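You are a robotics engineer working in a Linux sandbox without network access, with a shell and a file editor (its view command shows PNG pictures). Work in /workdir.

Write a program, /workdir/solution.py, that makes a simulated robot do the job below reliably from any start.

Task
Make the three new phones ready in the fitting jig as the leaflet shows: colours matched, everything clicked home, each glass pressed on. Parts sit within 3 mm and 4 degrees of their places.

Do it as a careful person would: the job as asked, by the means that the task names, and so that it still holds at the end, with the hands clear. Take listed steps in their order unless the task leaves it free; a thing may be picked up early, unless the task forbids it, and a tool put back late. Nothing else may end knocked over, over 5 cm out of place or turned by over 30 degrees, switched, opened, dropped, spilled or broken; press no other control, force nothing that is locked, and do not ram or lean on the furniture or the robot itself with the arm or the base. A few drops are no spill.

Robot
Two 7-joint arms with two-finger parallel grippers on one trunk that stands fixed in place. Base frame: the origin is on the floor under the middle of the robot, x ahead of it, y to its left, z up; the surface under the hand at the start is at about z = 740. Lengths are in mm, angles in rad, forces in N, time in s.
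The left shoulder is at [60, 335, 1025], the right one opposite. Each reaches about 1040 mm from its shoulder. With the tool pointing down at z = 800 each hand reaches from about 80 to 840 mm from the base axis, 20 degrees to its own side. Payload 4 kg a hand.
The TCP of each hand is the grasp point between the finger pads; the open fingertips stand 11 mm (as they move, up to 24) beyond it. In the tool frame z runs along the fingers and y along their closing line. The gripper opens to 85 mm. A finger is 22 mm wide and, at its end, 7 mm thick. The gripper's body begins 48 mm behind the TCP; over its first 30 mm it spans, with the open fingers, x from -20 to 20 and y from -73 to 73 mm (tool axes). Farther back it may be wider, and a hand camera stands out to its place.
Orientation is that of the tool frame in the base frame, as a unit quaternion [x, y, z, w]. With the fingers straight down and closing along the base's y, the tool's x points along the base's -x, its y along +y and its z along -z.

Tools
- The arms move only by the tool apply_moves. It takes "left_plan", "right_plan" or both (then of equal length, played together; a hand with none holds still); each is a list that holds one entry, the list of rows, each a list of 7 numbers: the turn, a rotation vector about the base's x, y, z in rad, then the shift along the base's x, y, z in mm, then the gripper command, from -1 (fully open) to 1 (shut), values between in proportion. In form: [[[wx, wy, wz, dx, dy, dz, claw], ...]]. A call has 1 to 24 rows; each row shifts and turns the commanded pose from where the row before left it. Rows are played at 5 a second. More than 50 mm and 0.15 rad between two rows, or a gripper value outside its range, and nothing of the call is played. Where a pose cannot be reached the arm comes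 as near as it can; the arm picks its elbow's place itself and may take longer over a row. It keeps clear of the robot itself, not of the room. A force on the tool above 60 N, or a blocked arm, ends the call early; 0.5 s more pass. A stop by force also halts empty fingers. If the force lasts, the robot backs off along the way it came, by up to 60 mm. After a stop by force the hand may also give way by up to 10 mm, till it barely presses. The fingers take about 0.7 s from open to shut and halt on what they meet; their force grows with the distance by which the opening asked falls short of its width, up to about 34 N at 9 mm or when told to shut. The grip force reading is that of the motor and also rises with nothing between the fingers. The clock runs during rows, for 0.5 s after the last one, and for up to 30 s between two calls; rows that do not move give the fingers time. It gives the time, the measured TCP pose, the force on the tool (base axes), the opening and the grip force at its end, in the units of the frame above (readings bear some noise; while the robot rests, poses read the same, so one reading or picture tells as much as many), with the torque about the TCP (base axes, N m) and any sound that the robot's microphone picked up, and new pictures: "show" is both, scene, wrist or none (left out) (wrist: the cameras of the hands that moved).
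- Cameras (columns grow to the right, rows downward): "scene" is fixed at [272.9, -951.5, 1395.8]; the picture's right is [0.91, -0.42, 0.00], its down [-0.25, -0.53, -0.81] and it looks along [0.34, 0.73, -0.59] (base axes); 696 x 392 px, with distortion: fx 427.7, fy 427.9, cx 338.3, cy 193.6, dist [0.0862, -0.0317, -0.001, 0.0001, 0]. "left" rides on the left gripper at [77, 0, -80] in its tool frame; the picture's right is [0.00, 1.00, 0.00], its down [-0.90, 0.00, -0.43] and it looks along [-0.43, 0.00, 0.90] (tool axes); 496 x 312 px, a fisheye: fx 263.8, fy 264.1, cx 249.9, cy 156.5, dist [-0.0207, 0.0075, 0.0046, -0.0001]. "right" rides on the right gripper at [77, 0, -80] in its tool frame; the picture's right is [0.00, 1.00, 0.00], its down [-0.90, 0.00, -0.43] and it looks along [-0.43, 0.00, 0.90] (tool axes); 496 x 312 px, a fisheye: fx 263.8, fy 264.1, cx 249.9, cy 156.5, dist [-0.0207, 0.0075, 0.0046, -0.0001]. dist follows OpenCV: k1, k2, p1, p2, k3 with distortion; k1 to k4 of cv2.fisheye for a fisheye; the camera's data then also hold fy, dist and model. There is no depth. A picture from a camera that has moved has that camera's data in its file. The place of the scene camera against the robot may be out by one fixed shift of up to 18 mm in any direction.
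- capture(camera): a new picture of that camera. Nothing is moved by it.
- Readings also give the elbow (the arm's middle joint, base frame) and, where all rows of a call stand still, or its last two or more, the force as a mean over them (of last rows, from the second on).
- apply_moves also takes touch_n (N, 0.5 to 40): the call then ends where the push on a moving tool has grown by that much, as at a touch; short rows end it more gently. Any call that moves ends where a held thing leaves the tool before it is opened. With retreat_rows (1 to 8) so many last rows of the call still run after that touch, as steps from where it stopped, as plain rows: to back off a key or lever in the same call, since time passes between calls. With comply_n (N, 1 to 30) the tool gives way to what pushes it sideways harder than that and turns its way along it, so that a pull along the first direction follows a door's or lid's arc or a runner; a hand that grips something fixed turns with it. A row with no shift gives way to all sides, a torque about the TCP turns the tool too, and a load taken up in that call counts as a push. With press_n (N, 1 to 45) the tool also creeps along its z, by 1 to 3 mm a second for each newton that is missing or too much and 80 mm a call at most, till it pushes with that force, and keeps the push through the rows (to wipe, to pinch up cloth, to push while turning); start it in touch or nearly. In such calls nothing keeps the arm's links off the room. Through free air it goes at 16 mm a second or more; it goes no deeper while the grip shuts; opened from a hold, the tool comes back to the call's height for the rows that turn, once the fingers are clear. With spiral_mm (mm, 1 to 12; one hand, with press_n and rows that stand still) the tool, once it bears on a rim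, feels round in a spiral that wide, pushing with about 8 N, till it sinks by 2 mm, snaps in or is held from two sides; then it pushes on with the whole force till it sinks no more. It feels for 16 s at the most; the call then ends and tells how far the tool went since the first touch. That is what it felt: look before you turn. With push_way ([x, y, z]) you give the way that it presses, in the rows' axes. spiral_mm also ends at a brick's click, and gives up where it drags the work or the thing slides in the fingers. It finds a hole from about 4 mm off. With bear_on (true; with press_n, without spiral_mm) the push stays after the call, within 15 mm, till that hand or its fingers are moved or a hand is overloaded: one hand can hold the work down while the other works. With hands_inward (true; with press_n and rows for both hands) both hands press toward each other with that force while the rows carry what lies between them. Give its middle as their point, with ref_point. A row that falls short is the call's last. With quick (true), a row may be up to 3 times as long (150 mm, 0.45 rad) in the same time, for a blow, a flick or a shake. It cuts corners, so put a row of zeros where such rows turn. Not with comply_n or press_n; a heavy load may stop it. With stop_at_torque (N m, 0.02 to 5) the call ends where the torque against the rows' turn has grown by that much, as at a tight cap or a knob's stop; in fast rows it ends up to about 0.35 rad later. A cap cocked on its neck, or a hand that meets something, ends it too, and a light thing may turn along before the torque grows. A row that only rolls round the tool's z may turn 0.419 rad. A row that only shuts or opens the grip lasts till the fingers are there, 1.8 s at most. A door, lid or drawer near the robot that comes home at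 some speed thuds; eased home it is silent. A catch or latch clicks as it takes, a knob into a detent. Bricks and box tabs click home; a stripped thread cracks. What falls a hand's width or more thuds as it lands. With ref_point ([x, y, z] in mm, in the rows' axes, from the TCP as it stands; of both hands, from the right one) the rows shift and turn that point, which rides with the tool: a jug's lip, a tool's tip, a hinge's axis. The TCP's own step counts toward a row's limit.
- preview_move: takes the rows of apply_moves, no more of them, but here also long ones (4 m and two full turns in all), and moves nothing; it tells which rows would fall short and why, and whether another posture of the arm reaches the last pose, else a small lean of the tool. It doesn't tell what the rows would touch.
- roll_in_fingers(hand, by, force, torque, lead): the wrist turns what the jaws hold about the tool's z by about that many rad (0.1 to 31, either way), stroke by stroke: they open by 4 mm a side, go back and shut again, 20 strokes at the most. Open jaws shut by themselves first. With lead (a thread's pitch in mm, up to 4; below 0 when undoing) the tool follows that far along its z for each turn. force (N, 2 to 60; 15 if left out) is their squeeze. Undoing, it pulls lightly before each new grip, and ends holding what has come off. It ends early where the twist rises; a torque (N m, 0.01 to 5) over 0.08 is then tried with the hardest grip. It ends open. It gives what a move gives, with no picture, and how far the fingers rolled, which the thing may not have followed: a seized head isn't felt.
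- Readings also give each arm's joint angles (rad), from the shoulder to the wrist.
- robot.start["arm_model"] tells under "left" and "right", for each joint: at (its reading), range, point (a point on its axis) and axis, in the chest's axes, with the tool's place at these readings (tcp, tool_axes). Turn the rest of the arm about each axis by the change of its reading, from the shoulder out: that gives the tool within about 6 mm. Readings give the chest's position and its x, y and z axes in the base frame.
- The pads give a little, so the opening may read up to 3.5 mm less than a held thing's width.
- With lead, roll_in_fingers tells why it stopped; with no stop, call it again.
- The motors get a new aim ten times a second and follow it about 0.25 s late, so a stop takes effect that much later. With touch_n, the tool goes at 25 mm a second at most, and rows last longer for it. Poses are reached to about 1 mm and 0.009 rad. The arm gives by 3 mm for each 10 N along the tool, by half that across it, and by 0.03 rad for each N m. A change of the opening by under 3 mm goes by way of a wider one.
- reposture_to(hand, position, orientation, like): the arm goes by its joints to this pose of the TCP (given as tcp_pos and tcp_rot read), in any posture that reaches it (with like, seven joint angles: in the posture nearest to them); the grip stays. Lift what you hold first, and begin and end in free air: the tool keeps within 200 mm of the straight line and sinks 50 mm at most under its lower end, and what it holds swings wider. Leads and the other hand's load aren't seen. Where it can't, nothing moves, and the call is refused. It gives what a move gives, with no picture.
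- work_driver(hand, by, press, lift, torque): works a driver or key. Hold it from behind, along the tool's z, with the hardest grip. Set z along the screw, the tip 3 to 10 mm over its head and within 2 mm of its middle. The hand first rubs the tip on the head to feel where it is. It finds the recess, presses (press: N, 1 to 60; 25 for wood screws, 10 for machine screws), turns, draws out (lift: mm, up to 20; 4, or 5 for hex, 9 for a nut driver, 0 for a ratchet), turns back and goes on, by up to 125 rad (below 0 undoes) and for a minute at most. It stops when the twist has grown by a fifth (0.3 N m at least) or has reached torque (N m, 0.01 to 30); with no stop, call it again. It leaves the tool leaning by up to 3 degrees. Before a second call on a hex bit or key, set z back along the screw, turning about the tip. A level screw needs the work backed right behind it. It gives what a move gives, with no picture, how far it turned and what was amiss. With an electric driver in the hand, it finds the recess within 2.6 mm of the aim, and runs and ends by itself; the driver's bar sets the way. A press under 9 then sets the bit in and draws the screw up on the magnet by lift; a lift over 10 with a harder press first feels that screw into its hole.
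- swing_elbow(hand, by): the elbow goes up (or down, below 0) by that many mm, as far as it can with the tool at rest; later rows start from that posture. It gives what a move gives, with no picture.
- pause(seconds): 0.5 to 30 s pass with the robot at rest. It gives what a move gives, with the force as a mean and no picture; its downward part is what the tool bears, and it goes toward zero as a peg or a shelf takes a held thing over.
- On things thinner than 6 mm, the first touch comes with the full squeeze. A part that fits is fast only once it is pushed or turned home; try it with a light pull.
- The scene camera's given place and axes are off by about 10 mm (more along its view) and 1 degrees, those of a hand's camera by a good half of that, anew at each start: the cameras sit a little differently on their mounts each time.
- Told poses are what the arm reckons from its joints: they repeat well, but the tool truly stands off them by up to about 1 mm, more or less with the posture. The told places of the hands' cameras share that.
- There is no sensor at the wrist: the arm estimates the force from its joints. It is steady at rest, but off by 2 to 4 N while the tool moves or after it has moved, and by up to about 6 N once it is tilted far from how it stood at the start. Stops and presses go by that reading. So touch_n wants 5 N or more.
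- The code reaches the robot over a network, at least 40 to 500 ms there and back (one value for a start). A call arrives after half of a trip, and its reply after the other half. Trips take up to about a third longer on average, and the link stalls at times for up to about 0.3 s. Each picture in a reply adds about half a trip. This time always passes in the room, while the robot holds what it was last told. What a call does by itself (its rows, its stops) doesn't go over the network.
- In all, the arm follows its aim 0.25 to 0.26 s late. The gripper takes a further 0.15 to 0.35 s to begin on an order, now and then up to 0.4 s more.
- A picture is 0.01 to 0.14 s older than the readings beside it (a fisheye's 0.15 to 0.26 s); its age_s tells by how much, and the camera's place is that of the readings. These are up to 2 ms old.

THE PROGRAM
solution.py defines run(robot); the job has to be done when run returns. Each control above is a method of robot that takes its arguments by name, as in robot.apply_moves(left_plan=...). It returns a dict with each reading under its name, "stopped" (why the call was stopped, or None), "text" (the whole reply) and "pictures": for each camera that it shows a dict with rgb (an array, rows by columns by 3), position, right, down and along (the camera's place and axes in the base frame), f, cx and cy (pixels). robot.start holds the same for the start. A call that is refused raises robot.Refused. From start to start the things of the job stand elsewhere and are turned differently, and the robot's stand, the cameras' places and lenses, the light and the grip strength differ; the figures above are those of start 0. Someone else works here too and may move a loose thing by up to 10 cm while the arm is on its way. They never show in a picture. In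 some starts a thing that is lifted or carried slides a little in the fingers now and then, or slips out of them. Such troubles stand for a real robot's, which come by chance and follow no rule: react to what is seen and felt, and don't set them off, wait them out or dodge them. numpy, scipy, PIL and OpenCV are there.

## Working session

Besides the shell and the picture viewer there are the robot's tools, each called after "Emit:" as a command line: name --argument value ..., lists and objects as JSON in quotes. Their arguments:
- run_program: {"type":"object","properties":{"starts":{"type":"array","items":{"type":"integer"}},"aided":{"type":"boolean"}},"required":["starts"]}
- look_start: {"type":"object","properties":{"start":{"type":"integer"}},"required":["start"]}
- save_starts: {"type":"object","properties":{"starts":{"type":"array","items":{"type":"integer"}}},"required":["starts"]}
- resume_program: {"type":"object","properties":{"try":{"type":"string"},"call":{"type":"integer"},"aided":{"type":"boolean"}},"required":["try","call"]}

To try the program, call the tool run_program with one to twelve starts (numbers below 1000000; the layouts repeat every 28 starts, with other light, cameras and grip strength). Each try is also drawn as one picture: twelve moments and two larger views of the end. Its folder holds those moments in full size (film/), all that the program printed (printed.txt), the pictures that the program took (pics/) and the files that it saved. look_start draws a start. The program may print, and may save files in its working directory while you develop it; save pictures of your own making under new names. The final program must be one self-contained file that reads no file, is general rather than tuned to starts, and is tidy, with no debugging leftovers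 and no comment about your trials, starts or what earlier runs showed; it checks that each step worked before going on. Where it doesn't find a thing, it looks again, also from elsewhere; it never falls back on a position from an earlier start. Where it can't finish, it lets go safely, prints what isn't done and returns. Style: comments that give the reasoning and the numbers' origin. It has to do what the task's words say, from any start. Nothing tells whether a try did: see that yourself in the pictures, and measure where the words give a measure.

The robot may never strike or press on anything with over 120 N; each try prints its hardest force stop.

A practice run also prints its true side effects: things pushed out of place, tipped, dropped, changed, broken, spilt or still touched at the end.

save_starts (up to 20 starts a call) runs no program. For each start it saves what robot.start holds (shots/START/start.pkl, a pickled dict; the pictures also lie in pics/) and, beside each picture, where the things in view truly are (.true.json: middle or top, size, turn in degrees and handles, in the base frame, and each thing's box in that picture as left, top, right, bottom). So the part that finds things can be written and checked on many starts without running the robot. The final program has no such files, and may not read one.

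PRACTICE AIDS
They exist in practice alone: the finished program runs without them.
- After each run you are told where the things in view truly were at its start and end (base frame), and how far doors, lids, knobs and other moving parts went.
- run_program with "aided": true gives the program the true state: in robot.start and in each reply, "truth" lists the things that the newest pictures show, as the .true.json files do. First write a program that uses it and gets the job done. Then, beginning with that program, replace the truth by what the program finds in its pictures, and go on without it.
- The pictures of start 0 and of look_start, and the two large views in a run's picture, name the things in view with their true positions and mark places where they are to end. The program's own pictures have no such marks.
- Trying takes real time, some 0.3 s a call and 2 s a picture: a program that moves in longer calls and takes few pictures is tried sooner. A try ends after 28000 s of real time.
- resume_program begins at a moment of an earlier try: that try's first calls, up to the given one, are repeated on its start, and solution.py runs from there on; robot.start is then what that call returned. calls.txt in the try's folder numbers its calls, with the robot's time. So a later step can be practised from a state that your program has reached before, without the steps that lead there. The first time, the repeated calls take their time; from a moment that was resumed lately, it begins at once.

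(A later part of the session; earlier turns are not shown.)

```bash
cd /workdir; cat src/g_room.py src/h_flat.py
```

```text
# ---------------------------------------------------------------- the room

FIELD = np.array([600.0, -50.0, TABLE]), (320, 660)    # what the hands can work on: middle, half sizes
# Where each hand's camera looks from 280 mm up; the pictures overlap by a part's length.
SURVEY = {"left": [(440, 430), (440, 200), (720, 430), (720, 200), (740, 0)],
          "right": [(440, -20), (440, -240), (440, -470), (720, -500), (720, -260)]}


def gaps(points, boxes):
    """How near the points come to each box; below 0 inside it."""
    x, y, yaw, half_x, half_y, top = np.array(boxes).T
    dx, dy, cos, sin = points[:, :1] - x, points[:, 1:2] - y, np.cos(yaw), np.sin(yaw)
    return np.maximum(np.maximum(abs(dx * cos + dy * sin) - half_x, abs(dy * cos - dx * sin) - half_y),
                      points[:, 2:] - top).min(0)


def crowding(points, boxes):
    """A cost that begins 3 mm from an obstacle, and is endless inside one."""
    room = gaps(points, boxes)
    return np.inf if room.min() < 0 else float((np.maximum(1 - room / 3, 0) ** 2).sum())


@dataclass(eq=False)
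class Loose:
    """A flat part that is not home yet, where it was last seen or let go."""
    part: Part
    pose: Pose

    def overlaps(self, other):
        outline = self.pose.place(rounded_outline(*self.part.size[:2], self.part.size[3], 6.0)[0])
        return (rounded_distance(other.pose.local(outline), *other.part.size[:2], other.part.size[3]).min() < 0
                or flat_distance(self.pose.p, other.pose.p) < 20)


class Strap:
    """A strap as it was last seen: its button's pose, and points along its cord."""

    def __init__(self, colour):
        self.colour, self.name = colour, f"{colour} strap's button"
        self.pose, self.cord = None, np.zeros((1, 3))
        self.clicked = False


class Room:
    """What is known about the table and the things on it."""

    def __init__(self, robot):
        self.hands = [Hand(robot, "left"), Hand(robot, "right")]
        self.hand = self.hands[1]      # the one at work; the other one is parked
        self.bays, self.holder = {}, None
        self.survey, self.stands, self.loose = None, [], []
        self.seated = {colour: [] for colour in COLOURS}
        self.straps = {colour: Strap(colour) for colour in COLOURS}
        self.rounds = 0                # how often the table has been surveyed anew
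        self.blanks = []               # places that proved to hold no such thing: name, point

    def use(self, hand):
        for other in self.hands:
            if other is not hand:
                other.park()
        self.hand = hand
        return hand

    def hand_near(self, point):
        """The hand at work, unless the point lies well on the other one's side."""
        if self.hand.sign * point[1] < -60:
            self.use(self.hands[int(point[1] < 0)])
        return self.hand

    def learn(self):
        """Calibrate both cameras, and find the fixed things."""
        close, wide = [], []
        for hand in self.hands[::-1]:
            close += calibrate(self.use(hand))
            wide += self.sweep(hand)
        self.survey = Survey(wide)
        self.bays, self.holder = read_labels(close), find_holder(close)
        leaflet = find_leaflet(close + wide, self.holder)
        for hand in self.hands:
            hand.leaflet = hand.jig @ leaflet

    def sweep(self, hand, height=280.0, aside=0.0):
        hand.set_opening(OPEN)
        views = []
        for x, y in SURVEY[hand.side]:
            hand.travel(hand.view_pose(np.array([x, y, TABLE]), height, aside=aside), 900)
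            views.append(hand.look())
        return views

    def look_round(self):
        """Survey the table anew, each time from other places."""
        self.rounds += 1
        height, aside = 240 + 20 * (self.rounds % 3), 0.15 * (-1) ** self.rounds
        hands = sorted(self.hands, key=lambda hand: hand is not self.hand)
        self.survey = Survey([view for hand in hands for view in self.sweep(self.use(hand), height, aside)])

    def withdraw(self):
        for hand in self.hands:
            hand.park()

    # -- places, as a hand reckons them

    def bay(self, hand, colour, part):
        return hand.jig @ Pose.level(0, self.bays[colour], part.seat)

    def hole(self, hand, colour):
        """The hole in the strap holder behind that colour's bay."""
        return (hand.jig @ self.holder).place([0, HOLE_PITCH * np.sign(self.bays[colour]), 0])

    def eyelet(self, hand, colour):
        return self.bay(hand, colour, Case).place(Case.EYELET)

    def obstacles(self, but=None):
        """Boxes round all that is known, but for one loose part or strap."""
        jig = self.hand.jig
        boxes = [[0, 0, 0, 9999, 9999, TABLE], *self.stands, box(jig, 0, 0, *np.divide(JIG_SIZE, 2), 0),
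                 box(jig @ self.holder, 0, 0, 12, 120, 0)]
        for y, end, side in product(BAYS, (1, -1), (1, -1)):    # the bays' corner brackets
            boxes += [box(jig, 56 * end, y + 34.5 * side, 13, 2.5, 5), box(jig, 66.5 * end, y + 28 * side, 2.5, 9, 5)]
        for colour, parts in self.seated.items():
            boxes += [b for part in parts for b in part.boxes(self.bay(self.hand, colour, part))]
        boxes += [b for thing in self.loose if thing is not but for b in thing.part.boxes(thing.pose)]
        return boxes + [box(Pose.level(*strap.pose.p), 0, 0, 8, 8, 8)
                        for strap in self.straps.values() if strap is not but and strap.pose is not None]

    def free_spot(self, near, half_x, half_y, but=None):
        """A bare place of that size on the table before the jig, within both hands' reach."""
        boxes = self.obstacles(but)[1:]
        cords = np.concatenate([strap.cord for strap in self.straps.values() if strap is not but])
        area = level_grid([0, 0, 0], half_x, half_y, 10.0).reshape(-1, 3)
        spots = level_grid([420, 0, TABLE], 60, 240, 20.0).reshape(-1, 3)

        def merit(spot):
            on_cord = np.max(abs(cords - spot)[:, :2] - [half_x, half_y], axis=1).min()
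            return min(gaps(spot + area - 20 * Z, boxes).min(), on_cord, 10) - 0.01 * flat_distance(spot, near)
        return max(spots, key=merit)

    def spare_place(self, thing):
        """A pose on the table with room for a flat part and the fingers beside it."""
        return Pose.level(*self.free_spot(np.array([440, 0, TABLE]), 75, 50, but=thing))

    # -- finding things in the survey

    def is_blank(self, name, point):
        return any(name == other and flat_distance(point, place) < 30 for other, place in self.blanks)

    def in_bay(self, pose):
        """Whether a pose is that of a bay: a pad, or a part that is home."""
        local = self.hand.jig.inverse() @ pose
        return any(flat_distance(local.p, y * Y) < 8 for y in BAYS) and abs(np.sin(local.yaw)) < 0.15

    def is_other(self, thing, pose):
        """Whether a pose is that of another part of the same kind, loose or home."""
        name = thing.part.name
        others = [other.pose for other in self.loose if other is not thing and other.part.name == name]
        others += [self.bay(self.hand, colour, part) for colour, parts in self.seated.items()
                   for part in parts if part.name == name]
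        return any(flat_distance(pose.p, other.p) < 8 for other in others)

    def behind_leaflet(self, points):
        """The leaflet stands up, so in a chart of the table it covers a widening strip."""
        q = self.hand.leaflet.local(points)
        return (q[..., 0] > 0) & (abs(q[..., 1]) < LEAFLET_HALF + 0.7 * q[..., 0])

    def search(self, part):
        """Note the likeliest parts of that kind in the survey, as many as are still wanted."""
        home = [other.name for parts in self.seated.values() for other in parts].count(part.name)
        count = (1 if isinstance(part, Case) else 3) - home
        self.loose = [thing for thing in self.loose if thing.part.name != part.name]
        found = [hit for height in {TABLE, TABLE + part.rest} for hit in part.spot(self.survey, *FIELD, height)]
        poses = []
        for _, rough in sorted(found, key=lambda hit: -hit[0]):
            if (len(poses) == count or self.behind_leaflet(rough.p) or self.is_blank(part.name, rough.p)
                    or any(flat_distance(rough.p, pose.p) < 20 for pose in poses)):
                continue
            pose, share = part.fit(rough, self.survey.views_of(rough.p))
            if share > 0.5 and not self.in_bay(pose) and TABLE - 10 < pose.p[2] < TABLE + 45:
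                poses.append(pose)
        self.loose += [Loose(part, pose) for pose in poses]
        # A stand reaches out about half a pitch (85) beyond the parts on it.
        self.stands += [box(pose, 0, 0, 60, 42, 0) for pose in poses
                        if part.rest and abs(pose.p[2] - TABLE - part.rest) < 3 and pose.tilt < 0.05]

    def strap_patches(self, source, colour, centre, reach):
        """Patches of that colour, apart from its case and the print, the most strap-like first.

        Each comes as its thickest point, where the button should be, and all its points.
        """
        grid = level_grid([*centre[:2], TABLE + 10], *reach, 1.5)
        value, seen = source.chart(colour, grid)
        label = self.hand.jig.local(grid) - [-77, self.bays[colour], 0]
        mask = (value > 0.5) & seen & ~self.behind_leaflet(grid) & (rounded_distance(label, 14, 56, 1) > 2)
        cases = [thing.pose for thing in self.loose if thing.part.feature == colour]
        for case in cases + [self.bay(self.hand, colour, Case)] * bool(self.seated[colour]):
            mask &= rounded_distance(case.local(grid), 127, 62, 9) > 5
            mask &= flat_distance(grid, case.place(Case.EYELET)) > 11
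        mask = cv2.morphologyEx(mask.astype(np.uint8), cv2.MORPH_OPEN, np.ones((2, 2)))
        depth = cv2.distanceTransform(mask, cv2.DIST_L2, 3)
        count, labels = cv2.connectedComponents(cv2.dilate(mask, np.ones((7, 7))))
        patches = []
        for inside in ((labels == k) & (mask > 0) for k in range(1, count)):
            area = inside.sum() * 1.5 ** 2
            if 100 < area < 3000:      # a whole strap covers about 1000 square mm
                patches.append((abs(np.log(area / 1000)), grid[inside][depth[inside].argmax()], grid[inside][::5]))
        return [patch[1:] for patch in sorted(patches, key=lambda patch: patch[0])]

    def note_straps(self):
        """Note where the survey shows the straps."""
        for strap in self.straps.values():
            for _, points in self.strap_patches(self.survey, strap.colour, *FIELD)[:1]:
                strap.cord = points


# ---------------------------------------------------------------- fitting the flat parts

CARRY = TABLE + 85                     # TCP height at which a part clears a tab that stands in the jig
SLACK = 14.0                           # how much wider than a thing the fingers come down


@dataclass
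class Hold:
    """A way to take a thing: the hand, its pose at the thing, and its pose in the thing's frame."""
    hand: Hand
    tool: Pose
    grip: Pose
    thing: object
    width: float

    @property
    def firm(self):
        """Whether the opening is the thing's width; the pads give by a few tenths."""
        return abs(self.hand.width - self.width) < min(2.5, 0.6 * self.width)


def plan_part(room, thing, goal_for):
    """The best Hold for taking a part to goal_for(hand) without a new grip, or None."""
    part, boxes = thing.part, room.obstacles(but=thing)
    sweep = hand_sweep(part.width + SLACK, part.width)
    pitches = np.arange(-part.steepest, part.steepest + 0.01, 0.07)
    best, hold = np.inf, None
    for way, spot, flip, pitch in product((thing.pose, thing.pose.reversed())[:1 + part.two_ways],
                                          part.spots, (0, np.pi), pitches):
        grip = part.grip(spot, flip, pitch)
        # Far out, the hand may also lean across the part, which the pads then set straight.
        for hand, roll in product(room.hands, (0, -0.07, 0.07, -0.14, 0.14)):
            tool = way.varied([0, 0, 0.5 * part.width * abs(roll), 1000 * roll, 0, 0]) @ grip
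            cost = ((pitch / 0.15) ** 2 + 60 * abs(roll) + 0.1 * flip + 0.5 * (hand is not room.hand)
                    + hand.strain(tool) + hand.strain(goal_for(hand) @ grip))
            if cost < best and hand.leaflet_gap(tool, OPEN) > 5:
                cost += min(crowding(tool.place(sweep), boxes), 10)
                if cost < best:
                    best, hold = cost, Hold(hand, tool, grip, thing, part.width)
    return hold


def find_again(room, thing, view):
    """Bring a part's pose up to date; someone may have moved it by 10 cm. False if it is gone."""
    part = thing.part

    def guesses():
        yield thing.pose
        heights = {TABLE, TABLE + part.rest, JIG_TOP + part.seat}
        hits = [hit for height in heights for hit in part.spot(view, thing.pose.p, (120, 120), height)]
        yield from (rough for _, rough in sorted(hits, key=lambda hit: -hit[0])[:10])

    for rough in guesses():
        pose = part.settle(rough, view)
        if pose is not None and not room.is_other(thing, pose):
            thing.pose = pose
            return True
    return False


def look_for(room, thing, hold):
    """Look at a part from over its grip, and failing that from higher up."""
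    hand = room.use(hold.hand) if hold else room.hand_near(thing.pose.p)
    hand.set_opening(OPEN)
    poses = [hand.view_pose(thing.pose.p, height, back) for height, back in ((190, 0.3), (280, 0.4))]
    for pose in [hand.drawn_in(hold.tool.raised(70))] * bool(hold) + poses:
        hand.travel(pose, CARRY)
        if find_again(room, thing, hand.look()):
            return
    room.loose.remove(thing)
    room.blanks.append((thing.part.name, thing.pose.p))
    raise Setback(f"the {thing.part.name} is not where it was")


def take_part(room, thing, goal_for):
    """Grip a part and lift it. Gives the Hold, or None if no hand can take it to that goal."""
    part = thing.part
    look_for(room, thing, plan_part(room, thing, goal_for))
    hold = plan_part(room, thing, goal_for)
    if hold is None:
        return None
    hand = room.use(hold.hand)
    hand.set_opening(max(part.width + SLACK, 30))
    hand.travel(hold.tool.raised(part.size[2] + 4), CARRY)
    # A last look from just above: it is the most exact, and shows if the part has been moved.
    pose, share = part.fit(thing.pose, [hand.look()])
    if part.two_ways and pose.R[:, 0] @ thing.pose.R[:, 0] < 0:
        pose = pose.reversed()
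    change = pose @ thing.pose.inverse()
    if share < 0.5 or np.linalg.norm(pose.p - thing.pose.p) > 8 or abs(change.yaw) > 0.15:
        raise Setback(f"the {part.name} has moved")
    thing.pose, hold.tool = pose, change @ hold.tool
    hand.move(hold.tool.raised(part.size[2] + 2))
    if hand.descend(hold.tool, touch=7, step=3.0) > 2.5:
        raise Setback(f"the fingers met something over the {part.name}")
    hand.set_opening(part.squeeze)
    if not hold.firm:
        raise Setback(f"the fingers missed the {part.name}")
    hand.load = hold
    hand.lift(6)
    # Where it overlaps another part, it is drawn away from that, so as not to turn it over.
    away = sum((unit((pose.p - other.pose.p) * [1, 1, 0]) for other in room.loose
                if other is not thing and other.overlaps(thing)), np.zeros(3))
    if away.any():
        hand.move(hand.drawn_in(hand.aim.shifted(40 * unit(away) + 8 * Z)), 10.0)
    return hold


def lower_part(hold, goal):
    """Bring the held part down at goal till it touches. Gives the tool's pose for it to be there."""
    hand, part = hold.hand, hold.thing.part
    hand.travel((goal @ hold.grip).raised(16), CARRY)
    # It may have slid in the fingers on the way.
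    pose = part.in_hand(hand.pose @ hold.grip.inverse(), hand.look())
    if not hold.firm:
        raise Setback(f"the {part.name} has slipped out")
    if pose is not None:
        hold.grip = pose.inverse() @ hand.pose
    tool = goal @ hold.grip
    hand.home_in(tool.raised(8))       # the rims that it goes between are up to 6 high
    hand.descend(tool.raised(-2), touch=5, step=1.2)
    return tool


def let_go(hold):
    """Open the fingers and rise. Notes where the thing was left."""
    hand = hold.hand
    hand.ease_off()
    hold.thing.pose = hand.pose @ hold.grip.inverse()
    hand.set_opening(hold.width + SLACK)
    hand.load = None
    hand.lift(45)


def put_aside(room, hold):
    """Lay the held part on the table before the jig, where either hand can grip it anew."""
    lower_part(hold, room.spare_place(hold.thing))
    let_go(hold)


def lies_at(hand, thing, goal):
    """Look at a part that was just let go. Gives how far it is off its goal: along the table
    (at its ends), and in height; or None if it isn't to be seen there."""
    pose, share = thing.part.fit(goal, [hand.look()])
    if share < 0.5:
        return None
    thing.pose = pose
    ends = np.array([[-50, 0, 0], [50, 0, 0]]) * np.sign(pose.R[:, 0] @ goal.R[:, 0])
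    miss = pose.place(ends) - goal.place(abs(ends) * [[-1], [1]])
    return np.linalg.norm(miss[:, :2], axis=1).max(), miss[:, 2].max()


def push_on(hand, point, opening, force):
    """Push down on a point with the tips of the empty fingers."""
    hand.set_opening(opening)
    for lean in np.arange(0, 0.5, 0.04):
        axes = tool_axes(np.pi * (hand.easy_yaw(point) != 0) * hand.sign, -lean * Y)
        tool = Pose(point + FINGER_HALF * np.sin(lean) * Z - tip_reach(opening) * axes[:, 2], axes)
        if hand.strain(tool) < np.inf:
            break
    hand.travel(tool.raised(6), CARRY)
    hand.descend(tool.raised(-2))
    hand.press(force)
    hand.lift(45)


def seat_part(room, thing, colour):
    """Take a part to a bay and press it home; a Setback if it isn't."""
    part = thing.part
    hold = take_part(room, thing, lambda hand: room.bay(hand, colour, part))
    if hold is None:
        hold = take_part(room, thing, lambda hand: room.spare_place(thing))
        if hold is not None:
            put_aside(room, hold)
        raise Setback(f"no hand can take the {part.name} to its bay in one go")
    hand, goal = hold.hand, room.bay(hold.hand, colour, part)
    hand.listen()
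    tool = lower_part(hold, goal)
    hand.press(part.push)
    if not hand.has_heard(part.sound) and hand.pose.p[2] > tool.p[2] + 1.5:
        hand.press(part.push, spiral_mm=3)
    let_go(hold)
    miss = lies_at(hand, thing, goal)
    for x, opening in part.presses:
        if hand.has_heard(part.sound) or miss is None or miss[0] > 4 or (not part.sound and miss[1] < 2):
            break
        top = 1.7 if isinstance(part, Glass) else part.size[2]
        push_on(hand, goal.place([x, 0, top]), opening, part.push)
        hand.set_opening(OPEN)
        miss = lies_at(hand, thing, goal)
    if part.sound and not hand.has_heard(part.sound):
        raise Setback(f"the {part.name} did not click home")
    if (miss is None and not part.sound) or (miss is not None and (miss[0] > 3.5 or miss[1] > 3.5)):
        raise Setback(f"the {part.name} does not lie right")
    room.loose.remove(thing)
    room.seated[colour].append(part)


def fit_part(room, part, colour):
    """One try at fitting a part of that kind in a bay."""
    def known():
        return [thing for thing in room.loose if thing.part.name == part.name]

    if not known():
        room.look_round()
        room.search(part)
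    if not known():
        raise Setback(f"no {part.name} is to be seen")
    goal = room.bay(room.hand, colour, part)
    # First one that lies in the bay's way; of two that overlap, the one that lies askew is on top.
    seat_part(room, max(known(), key=lambda thing: (
        thing.overlaps(Loose(part, goal)),
        any(thing.overlaps(other) for other in known() if other is not thing) * abs(np.sin(thing.pose.yaw - goal.yaw)),
        -flat_distance(thing.pose.p, goal.p))), colour)
```

```bash
cd /workdir; cat src/d_jig.py src/e_parts.py; cat x/dev.py x/trace.py
```

```text
# ---------------------------------------------------------------- the jig

JIG_TOP = TABLE + 12
JIG_SIZE = (173.0, 305.0)
BAYS = (100.0, 0.0, -100.0)            # their middles along the jig's y
HOLDER_TOP, HOLE_PITCH = TABLE + 10, 85.0


def pad_edge():
    """The straight parts of the three dark pads' edges, clear of the corner brackets."""
    points, normals = rounded_outline(124, 60, 0.1, 3.5)
    free = (abs(points[:, 0]) < 39) | (abs(points[:, 1]) < 15)
    return Edge("pad", np.concatenate([points[free] + y * Y for y in BAYS]),
                np.tile(normals[free], (3, 1)))


def find_jig(view):
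    """The jig's rough pose from its teal plate, if the picture shows all of it."""
    step = 2.0
    grid = level_grid([600, 0, JIG_TOP], 300, 450, step)
    teal, seen = view.chart("teal", grid)
    plate = cv2.morphologyEx(((teal > 0.5) & seen).astype(np.uint8), cv2.MORPH_CLOSE, np.ones((5, 5)))
    plate = cv2.morphologyEx(plate, cv2.MORPH_OPEN, np.ones((4, 4)))
    for contour in cv2.findContours(plate, cv2.RETR_EXTERNAL, cv2.CHAIN_APPROX_SIMPLE)[0]:
        (x, y), sides, degrees = cv2.minAreaRect(contour[..., ::-1].copy())
        if np.allclose(np.sort(sides) * step, JIG_SIZE, rtol=0.12):
            yaw = np.radians(degrees + 90 * (sides[0] > sides[1]))
            return Pose.level(*(grid[0, 0] + step * np.array([x, y, 0])), wrap(2 * yaw) / 2)
    return None


def fit_mount(hand, jig, views):
    """Solve for the camera's mount and the jig's place together.

    Shifted views fix the mount's turn, turned views its shift; the jig's known height
    fixes the rest. Gives the share of the pads' edges that the result explains.
    """
    pads, value = pad_edge(), np.zeros(9)

    def posed(value):
        return jig.varied([*value[6:8], 0, 0, 0, value[8]])

    # The first picture, from high up, gave the jig; it settles before the others join.
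    for count, radius in [(1, 8), (1, 4), (99, 16), (99, 12), (99, 8), (99, 5), (99, 3), (99, 2), (99, 2)]:
        matches = [match_edge(view, pads, posed(value), radius) for view in views[:count]]

        def misses(value):
            return np.concatenate([m.misses(posed(value), m.view.told.varied(value[:6]))[m.found]
                                   for m in matches])

        value = robust_step(misses, [4, 4, 8, 8, 8, 8, 10, 10, 30], value, 0.5 * radius)
        hand.mount = value[:6]
    hand.jig = posed(value)
    return (abs(misses(value)) < 1.0).sum() / max(sum(m.visible.sum() for m in matches), 1)


def calibrate(hand):
    """Find the jig and how the camera sits on this hand. Gives the pictures that it took."""
    for x, y in ((590, -30), (590, 150), (590, -200), (470, 0), (700, 0)):
        hand.travel(hand.view_pose(np.array([x, y, JIG_TOP]), 330), 920)
        views = [hand.look()]
        hand.white = views[0].table_colour()
        jig = find_jig(views[0])
        if jig is None:
            continue
        target = jig.place([0, 30 * hand.sign, 0])
        for yaw, height, aside in ((0, 170, 0.35), (0, 140, -0.2), (1.0, 190, 0), (2.1, 190, 0),
                                   (np.pi, 150, 0.3), (np.pi, 180, -0.3)):
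            hand.travel(hand.view_pose(target, height, 0.3, aside, hand.sign * yaw), 800)
            views.append(hand.look())
        if fit_mount(hand, jig, views) > 0.6:
            return views
    raise Setback("the jig was not found")




def mean_chart(views, feature, points):
    """A feature at points of the jig's frame, averaged over the pictures that show them."""
    values, seen = map(np.array, zip(*(view.chart(feature, view.hand.jig.place(points)) for view in views)))
    return (values * seen).sum(0) / np.maximum(seen.sum(0), 1)


def read_labels(views):
    """Which bay is for which colour, from the coloured labels along the jig's near edge."""
    label = level_grid([-77, 0, 0], 4, 24, 2.0)
    shown = {(colour, y): mean_chart(views, colour, label + y * Y).mean() for colour in COLOURS for y in BAYS}
    order = max(permutations(BAYS), key=lambda ys: sum(shown[pair] for pair in zip(COLOURS, ys)))
    return dict(zip(COLOURS, order))


def find_holder(views):
    """The strap holder's top in the jig's frame: a bar behind it with three dark holes."""
    step = 0.5
    grid = level_grid([150, 0, HOLDER_TOP - JIG_TOP], 55, 180, step)
    dark = mean_chart(views, "dark", grid).astype(np.float32)
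    # The holes are 6 across. A cord may hide one, so no single hole counts for too much.
    dots = np.tanh(2 * (cv2.GaussianBlur(dark, (0, 0), 1.5 / step) - cv2.GaussianBlur(dark, (0, 0), 4 / step)))
    best = (0.0, None)
    for yaw in np.arange(-0.15, 0.151, 0.005):
        rows, columns = np.round(HOLE_PITCH / step * heading(yaw + np.pi / 2)[:2]).astype(int)
        score = sum(np.roll(dots, (k * rows, k * columns), (0, 1)) for k in (-1, 0, 1))
        score[:, :columns] = score[:, -columns:] = 0
        at = np.unravel_index(score.argmax(), score.shape)
        if score[at] > best[0]:
            best = (score[at], Pose.level(*grid[at], yaw))
    if best[0] < 0.9:
        raise Setback("the strap holder was not found")
    return best[1]


def find_leaflet(views, holder):
    """The middle of the leaflet's foot in the jig's frame: the clearest line of its length."""
    step = 2.0
    grid = level_grid([holder.p[0] + 140, 0, TABLE + 4 - JIG_TOP], 120, 400, step)
    edges = mean_chart(views, "edges", grid).astype(np.float32)
    lines = edges - (np.roll(edges, 5, 0) + np.roll(edges, -5, 0)) / 4 - 0.25
    best = (-np.inf, None)
    for yaw in np.arange(-0.2, 0.201, 0.01):
        along = np.arange(-LEAFLET_HALF, LEAFLET_HALF + 1, step)[:, None] / step * heading(yaw + np.pi / 2)[:2]
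        kernel = np.zeros((61, len(along) + 10), np.float32)
        kernel[tuple(np.round(along + np.array(kernel.shape) // 2).astype(int).T)] = 1
        score = cv2.filter2D(lines, -1, kernel, borderType=cv2.BORDER_CONSTANT)
        if score.max() > best[0]:
            best = (score.max(), Pose.level(*grid[np.unravel_index(score.argmax(), score.shape)] - [2, 0, 4], yaw))
    return best[1]


# ---------------------------------------------------------------- the flat parts

# How far a guessed pose may be off along and about its axes, in mm and mrad.
LEVEL = (6, 6, 0.05, 0.5, 0.5, 100)    # lying flat at a known height
LOOSE = (6, 6, 8, 80, 80, 100)
SLID = (4, 0.3, 3, 3, 60, 10)          # between the fingers, it can only slide along the pads
STEP = 2.0                             # mm between the points of a chart that is searched


def rounded_distance(points, length, width, radius):
    """The distance of points from a rounded rectangle's outline, below 0 inside it."""
    q = abs(points[..., :2]) - [length / 2 - radius, width / 2 - radius]
    return np.linalg.norm(np.maximum(q, 0), axis=-1) + np.minimum(q.max(-1), 0) - radius


def mean_at(view, feature, pose, points):
    """The feature's mean over those of a thing's points that the picture shows, or nan."""
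    value, seen = view.chart(feature, pose.place(points))
    return value[seen].mean() if seen.any() else np.nan


def box(pose, x, y, half_x, half_y, top):
    """An obstacle, given in a thing's frame: middle, yaw, half sizes and the top's height."""
    slope = half_x * abs(pose.R[2, 0]) + half_y * abs(pose.R[2, 1])
    middle = pose.place([x, y, top])
    return [middle[0], middle[1], pose.yaw, half_x, half_y, middle[2] + slope]


class Part:
    """A flat part. Its frame lies in the middle of its underside, x along its length.

    size: length, width, height, corner radius. rest: how high its stand holds it over the
    table. seat: how high it lies over the jig's top once it is home. least: the lowest score
    of its pattern that is worth a closer look.
    """
    two_ways = False                   # whether it fits turned end for end
    spots = (0.0,)                     # where along it the fingers may grip
    tips = 1.5                         # how high the fingertips stay over its underside
    squeeze = 0.0                      # the opening asked for; 0 is the hardest grip
    steepest = 0.28                    # the tool's pitch at which the pads still get a good hold
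    sound, push = "snap", 16.0         # what is heard as it goes home, and the force for that
    presses = ((0, 0), (-35, 0), (35, 0))    # for a push with empty fingers: place and opening

    @property
    def width(self):
        return self.size[1]

    def grip(self, spot, flip, pitch):
        """The tool's pose in the part's frame; the lower corner of the fingers sets its height."""
        axes = tool_axes(flip, -pitch * Y)
        tips = np.array([spot, 0, self.tips + FINGER_HALF * abs(np.sin(pitch))])
        return Pose(tips - tip_reach(self.width) * axes[:, 2], axes)

    def boxes(self, pose):
        return [box(pose, 0, 0, self.size[0] / 2, self.size[1] / 2, self.size[2])]

    def pattern(self, distance):
        """Where the feature is high and where low, by the distance from the outline."""
        return (distance > -14) & (distance < -1.5), (distance > 1.5) & (distance < 6)

    def spot(self, source, centre, reach, height):
        """Rough poses at that height, each after its score, from a match every 7.5 degrees."""
        grid = level_grid([*centre[:2], height + self.size[2]], *np.add(reach, 76), STEP)
        value, seen = source.chart(self.feature, grid)
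        seen = seen.astype(np.float32)
        best, best_yaw = np.zeros(seen.shape), np.zeros(seen.shape)
        patch = level_grid([0, 0, 0], 76, 76, STEP)
        for yaw in np.arange(24) * np.pi / 24 - np.pi / 2:
            distance = rounded_distance(patch @ turn(Z * yaw), *self.size[:2], self.size[3])
            score = 0
            for zone, sign in zip(self.pattern(distance), (1, -1)):
                kernel = (zone / zone.sum()).astype(np.float32)
                cover, total = (cv2.filter2D(image, -1, kernel, borderType=cv2.BORDER_CONSTANT)
                                for image in (seen, value * seen))
                score = score + np.where(cover > 0.7, sign * total / np.maximum(cover, 0.7), -9)
            best_yaw[score > best] = yaw
            best = np.maximum(best, score)
        found = []
        while best.max() > self.least and len(found) < 12:
            at = np.unravel_index(best.argmax(), best.shape)
            found.append((best[at], Pose.level(*grid[at][:2], height, best_yaw[at])))
            best[flat_distance(grid, grid[at]) < 45] = 0
        return found

    def fit(self, rough, views):
        """The exact pose near a rough one, and the share of the edges that bear it out.

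        One picture tells height and tilt poorly, so they change only on clear evidence.
        """
        level, share = fit_edges(self, Pose.level(*rough.p, rough.yaw), views, LEVEL)
        if share > 0.8:
            return level, share
        free = fit_edges(self, rough, views, LOOSE)
        return free if free[1] > share + 0.15 else (level, share)

    def settle(self, rough, view):
        """The pose near a rough one, x toward the part's far end; None if it isn't there."""
        pose, share = self.fit(rough, [view])
        if share < 0.5 or not TABLE - 4 < pose.p[2] < TABLE + 45:
            return None
        if self.two_ways:
            return pose
        ahead, behind = np.nan_to_num([self.mark(view, way) for way in (pose, pose.reversed())])
        return None if abs(ahead - behind) < 0.25 else pose if ahead > behind else pose.reversed()

    def in_hand(self, expected, view):
        """Where the part truly is between the fingers; None if it isn't seen there."""
        fits = [fit_edges(self, expected, [view], spread, radii) for spread, radii in
                (((4, 0.3, 0.05, 0.5, 0.5, 5), (6, 4, 3, 2)), (SLID, (6, 4, 3, 2)), (SLID, (20, 12, 7, 4, 3, 2)))]
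        pose, share = max(((pose, share - 0.08 * k) for k, (pose, share) in enumerate(fits)), key=lambda fit: fit[1])
        return pose if share > 0.35 else None


class Case(Part):
    """A tray with a gap in each long wall, a camera hole and an eyelet at its far end."""
    size, rest, seat, least = (127.0, 62.0, 7.0, 9.5), 0.0, 0.0, 0.55
    spots, squeeze = (-27.0, 27.0), 56.0          # beside the gaps, and gently
    sound, push, presses = None, 8.0, ((0, 0),)   # it only lies between the bay's brackets
    EYELET = np.array([72.5, 12.0, 6.0])

    def __init__(self, colour):
        self.name, self.feature = f"{colour} case", colour

    def boxes(self, pose):
        return [box(pose, 0, 0, 63.5, 31, 1.5), box(pose, *self.EYELET[:2], 6, 6, 6),
                *(box(pose, 62 * end, 0, 2, 31, 7) for end in (1, -1)),
                *(box(pose, 39 * end, 29.5 * side, 24.5, 2, 7) for end, side in product((1, -1), repeat=2))]

    def edges(self, eye):
        points, normals = rounded_outline(126.3, 61.5, 9.5, 2.5)    # its rim is rounded off
        whole = (abs(points[:, 0]) > 17) & ((abs(points[:, 0]) < 60) | (abs(points[:, 1]) < 4)
                                            | (points[:, 0] * points[:, 1] < 0))
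        return [wall_edge(self.feature, points[whole], normals[whole], self.size[2], eye)]

    def mark(self, view, pose):
        ring = [self.EYELET - Z + 4.5 * heading(a) for a in np.arange(8) * np.pi / 4]
        hole = [(x, -14, 1) for x in range(32, 46, 2)]
        return np.nanmean([mean_at(view, self.feature, pose, ring),
                           1 - mean_at(view, self.feature, pose, hole), 0.0]) * 1.5


class Phone(Part):
    """Its black face ends 0.8 inside the frame; the home bar is at its near end."""
    name, feature = "phone", "dark"
    size, rest, seat, least = (122.0, 57.0, 8.3, 7.5), 11.0, 1.5, 0.5
    push = 20.0                        # it snaps at about 10 N

    def edges(self, eye):
        points, normals = rounded_outline(120.5, 55.3, 7, 2.5)
        return [Edge("dark", points + self.size[2] * Z, normals, least=0.2)]

    def mark(self, view, pose):
        bar = np.array([(-55, y, self.size[2]) for y in range(-5, 6)])
        light = {d: mean_at(view, "light", pose, bar + d * X) for d in (-3.5, -1, 0, 1, 4)}
        return max(light[-1], light[0], light[1]) - max(light[-3.5], light[4])


class Bumper(Part):
    """A white frame, 3.4 wide."""
    name, feature, two_ways = "bumper", "light", True
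    size, rest, seat, least = (127.0, 62.0, 5.0, 9.0), 11.0, 7.0, 0.25
    tips, squeeze = 0.5, 56.0
    presses = ((0, 52), (-35, 52), (35, 52))      # a fingertip on each long rail

    def pattern(self, distance):
        return abs(distance + 2) < 2, (abs(distance + 2) > 4.5) & (abs(distance + 2) < 8)

    def edges(self, eye):
        points, normals = rounded_outline(126.7, 61.8, 9, 3.0)
        return [wall_edge("light", points, normals, self.size[2], eye, least=0.12),
                wall_edge("light", points - 3.4 * normals, -normals, self.size[2], eye, least=0.12)]


class Glass(Part):
    """Clear but for a pale border; its orange tab is a plate with an upright fin to grip."""
    name, feature, two_ways = "glass", "orange", True
    size, rest, seat = (117.0, 52.0, 19.0, 5.0), 8.0, 9.8
    width, tips, steepest, sound = 2.0, 4.0, 0.42, "pop"
    presses = ((0, 18), (-32, 0), (32, 0))        # first astride the tab

    class Tab:
        @staticmethod
        def edges(eye):
            plate = box_edge("orange", (-15, -8, 0.7), (15, 8, 1.7), eye, 1.5)
            fin = box_edge("orange", (-15, -1, 1.7), (15, 1, 19), eye, 1.5)
            # Where the one stands before the other, orange meets orange and shows no edge.
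            behind = eye + (fin.points - eye) * ((eye[2] - 1.7) / (eye[2] - fin.points[:, 2]))[:, None]
            share = eye[1] / (eye[1] - plate.points[:, 1] + 1e-6)
            before = eye + (plate.points - eye) * share[:, None]
            return [plate.only((share > 1) | (abs(before[:, 0]) > 16) | (abs(before[:, 2] - 10) > 10)),
                    fin.only((abs(behind[:, 0]) > 16) | (abs(behind[:, 1]) > 9))]

    def boxes(self, pose):
        return [box(pose, 0, 0, 58.5, 26, 1.7), box(pose, 0, 0, 15, 2, 19)]

    def edges(self, eye):
        points, normals = rounded_outline(115.5, 50, 4.5, 3.5)
        return [*self.Tab.edges(eye), Edge("light", points + 0.7 * Z, normals, line=True, least=0.04)]

    def spot(self, source, centre, reach, height):
        grid = level_grid([*centre[:2], height + 4], *reach, 1.0)
        orange, seen = source.chart("orange", grid)
        _, _, stats, middles = cv2.connectedComponentsWithStats(((orange > 0.5) & seen).astype(np.uint8))
        # The plate alone covers 480 square mm, and with the fin seen aslant up to twice that.
        return [(-abs(np.log(area / 650)), Pose.level(*(grid[0, 0] + [row, column, -4])))
                for area, (column, row) in zip(stats[1:, cv2.CC_STAT_AREA], middles[1:]) if 200 < area < 2000]

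    def fit(self, rough, views):
        # The tab first: the border is faint, and the print on the stand looks much like it.
        starts = [rough.varied([0, 0, 0, 0, 0, 1000 * k * np.pi / 6]) for k in range(6)]
        fits = [fit_edges(self.Tab, start, views, (6, 6, 4, 30, 30, 300), (8, 5, 3, 2)) for start in starts]
        pose, share = max(fits, key=lambda fit: fit[1])
        pose = fit_edges(self, pose, views, (2, 2, 3, 50, 50, 40), (6, 4, 3, 2))[0]
        # The stand's print fakes up to 5 degrees of pitch; the fingers set a small tilt right.
        return Pose.level(*pose.p, pose.yaw) if pose.tilt < 0.11 else pose, share + 0.1
import pickle, time as _t
np.set_printoptions(precision=1,suppress=True,linewidth=170)
import builtins as _b
_LOG=open('log.txt','w',buffering=1)
def print(*a,**k): _b.print(*a,file=_LOG,**k)
TAG=['']; NSHOT=[0]; TRUTH={}
_look=Hand.look
def _dev_look(self):
    r=self.robot.capture(camera=self.side); p=r['pictures'][self.side]
    v=View(p,self); v.truth=r.get('truth'); v.n=NSHOT[0]
    import sys as _s
    f=_s._getframe(1); names=[]
    while f and len(names)<4: names.append(f.f_code.co_name); f=f.f_back
    pickle.dump(dict(pic=p,side=self.side,truth=v.truth,tag=TAG[0],by=names,reading={k:x for k,x in self.reading.items() if k not in('pictures','text','arm_model')},
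        mount=self.mount,white=self.white,jig=None if self.jig is None else (self.jig.p,self.jig.R)),open(f'p{NSHOT[0]:03d}.pkl','wb'))
    NSHOT[0]+=1
    return v
Hand.look=_dev_look
_play=Hand.play
_STD=('time','tcp_pos','tcp_rot','wrist_force','mean force','torque','gripper_width','grasp_force','joint angles','elbow','joints allow','chest ')
NCALL=[0]
def _dev_play(self,rows,**o):
    s=_play(self,rows,**o)
    ex=[x[:200] for x in self.reading['text'].split('\n') if x and not any(k in x.split(':')[0] for k in _STD)]
    ex=[('TOUCH' if 'force on the tool changed' in e and 'touch_n' in o else e) for e in ex]
    if ex: print('      >>',self.side[0],'t',self.reading['time'],self.pose.p,ex)
    return s
Hand.play=_dev_play
def st(h,tag=''):
    e=h.aim.inverse()@h.pose
    print(tag,h.side[0],'t',h.reading['time'],h.pose.p,'err',h.pose.p-h.aim.p,Rotation.from_matrix(e.R).as_rotvec()*1000,'F',h.reading[h.side+'_wrist_force'],'w',h.width,'g',h.reading[h.side+'_grasp_force'],'q',np.round(h.reading[h.side+'_joint angles'],1),'yaw %.2f'%h.yaw)
import functools as _f, traceback as _tb
LAST={'truth':[]}
_l2=Hand.look
def _look2(self):
    v=_l2(self); LAST['truth']=v.truth or []; LAST['n']=v.n; return v
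Hand.look=_look2
_N={'phone':'compact phone','bumper':'front bumper','glass':'screen glass'}
def _tr(name,p):
    n=_N.get(name,'strap button' if 'strap' in name else 'compact case')
    T=[t for t in LAST['truth'] if t['name']==n]
    if not T: return ''
    t=min(T,key=lambda t:np.linalg.norm(np.array(t['centre'])-p))
    return f"| true-est {np.array(t['centre'])-p} yaw {t['yaw']+90:.0f} tilt {t['tilt']}"
def _ps(p): return f"{p.p} y{np.degrees(p.yaw):.1f} t{np.degrees(p.tilt):.1f}"
def _thing(t):
    if isinstance(t,Loose): return f"{t.part.name} {_ps(t.pose)} "+_tr(t.part.name,t.pose.place([7.5*isinstance(t.part,Case),0,t.part.size[2]/2]))
    return f"{t.colour} {_ps(t.pose)} "+_tr('strap',t.pose.place([0,0,-3]))
def _lean(p): return int(np.degrees(angle_between(p.R[:,2],-Z)))
def _wrap(name,after=None,before=None):
    f=globals()[name]
    @_f.wraps(f)
    def g(*a,**k):
        if before: print(before(*a,**k))
        r=f(*a,**k)
        if after:
            s=after(r,*a,**k)
            if s: print('  ',s)
        return r
    globals()[name]=g
_wrap('fit_part',before=lambda room,part,c:f"== {part.name} -> {c} t={room.hand.reading['time']} pic {NSHOT[0]}")
_wrap('park_strap',before=lambda room,c:f"== park {c} t={room.hand.reading['time']} pic {NSHOT[0]}")
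_wrap('pin_strap',before=lambda room,c:f"== pin {c} t={room.hand.reading['time']} pic {NSHOT[0]}")
_wrap('find_again',lambda r,room,t,v:f"p{v.n} find {r} {_thing(t)}")
_wrap('take_part',lambda h,room,t,g:h and f"took {h.hand.side} w{h.hand.width} pitch {_lean(h.grip)} tool yaw {np.degrees(h.hand.yaw):.0f} {_thing(t)}")
_wrap('find_button',lambda r,V,c,near,*a:f"p{V[0].n} button score {r[1]:.2f} near {near[:2]} "+('' if r[0] is None else _ps(r[0])+_tr('strap',r[0].place([0,0,-3]))))
_wrap('plan_button',lambda r,room,c,g:'no plan' if r is None else f"plan {r[0].hand.side} pick {_lean(r[0].tool)} put {_lean(r[1]@r[0].grip)} goal {_ps(r[1])}")
_wrap('take_button',lambda r,room,h:f"took w{h.hand.width}")
_wrap('lower_part',lambda tool,h,goal:f"touch err {h.hand.pose.p-tool.p} rot {Rotation.from_matrix(h.hand.pose.R@tool.R.T).as_rotvec()*1000} F {h.hand.reading[h.hand.side+'_wrist_force']}")
_wrap('let_go',before=lambda h:f"   release {_ps(h.hand.pose@h.grip.inverse())} F {h.hand.reading[h.hand.side+'_wrist_force']} w{h.hand.width} heard {h.hand.heard!r}")
_wrap('lies_at',lambda r,hand,t,g:f"p{LAST['n']} lies {None if r is None else np.round(r,1)} {_thing(t)}")
_wrap('push_on',lambda r,hand,p,o,f:f"pushed {p} heard {hand.heard!r}")
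_ih=Part.in_hand
def _in_hand(self,e,v):
    p=_ih(self,e,v)
    if p is None: print(f'   p{v.n} in hand None')
    else:
        d=e.inverse()@p; print(f'   p{v.n} in hand',d.p,Rotation.from_matrix(d.R).as_rotvec()*1000,_tr(self.name,p.place([7.5*isinstance(self,Case),0,self.size[2]/2])))
    return p
Part.in_hand=_in_hand
_run=run
def run(robot):
    try: _run(robot)
    except BaseException: print(_tb.format_exc()); raise
    print('END t',robot.pause(seconds=0.5)['time'],'pics',NSHOT[0])
```

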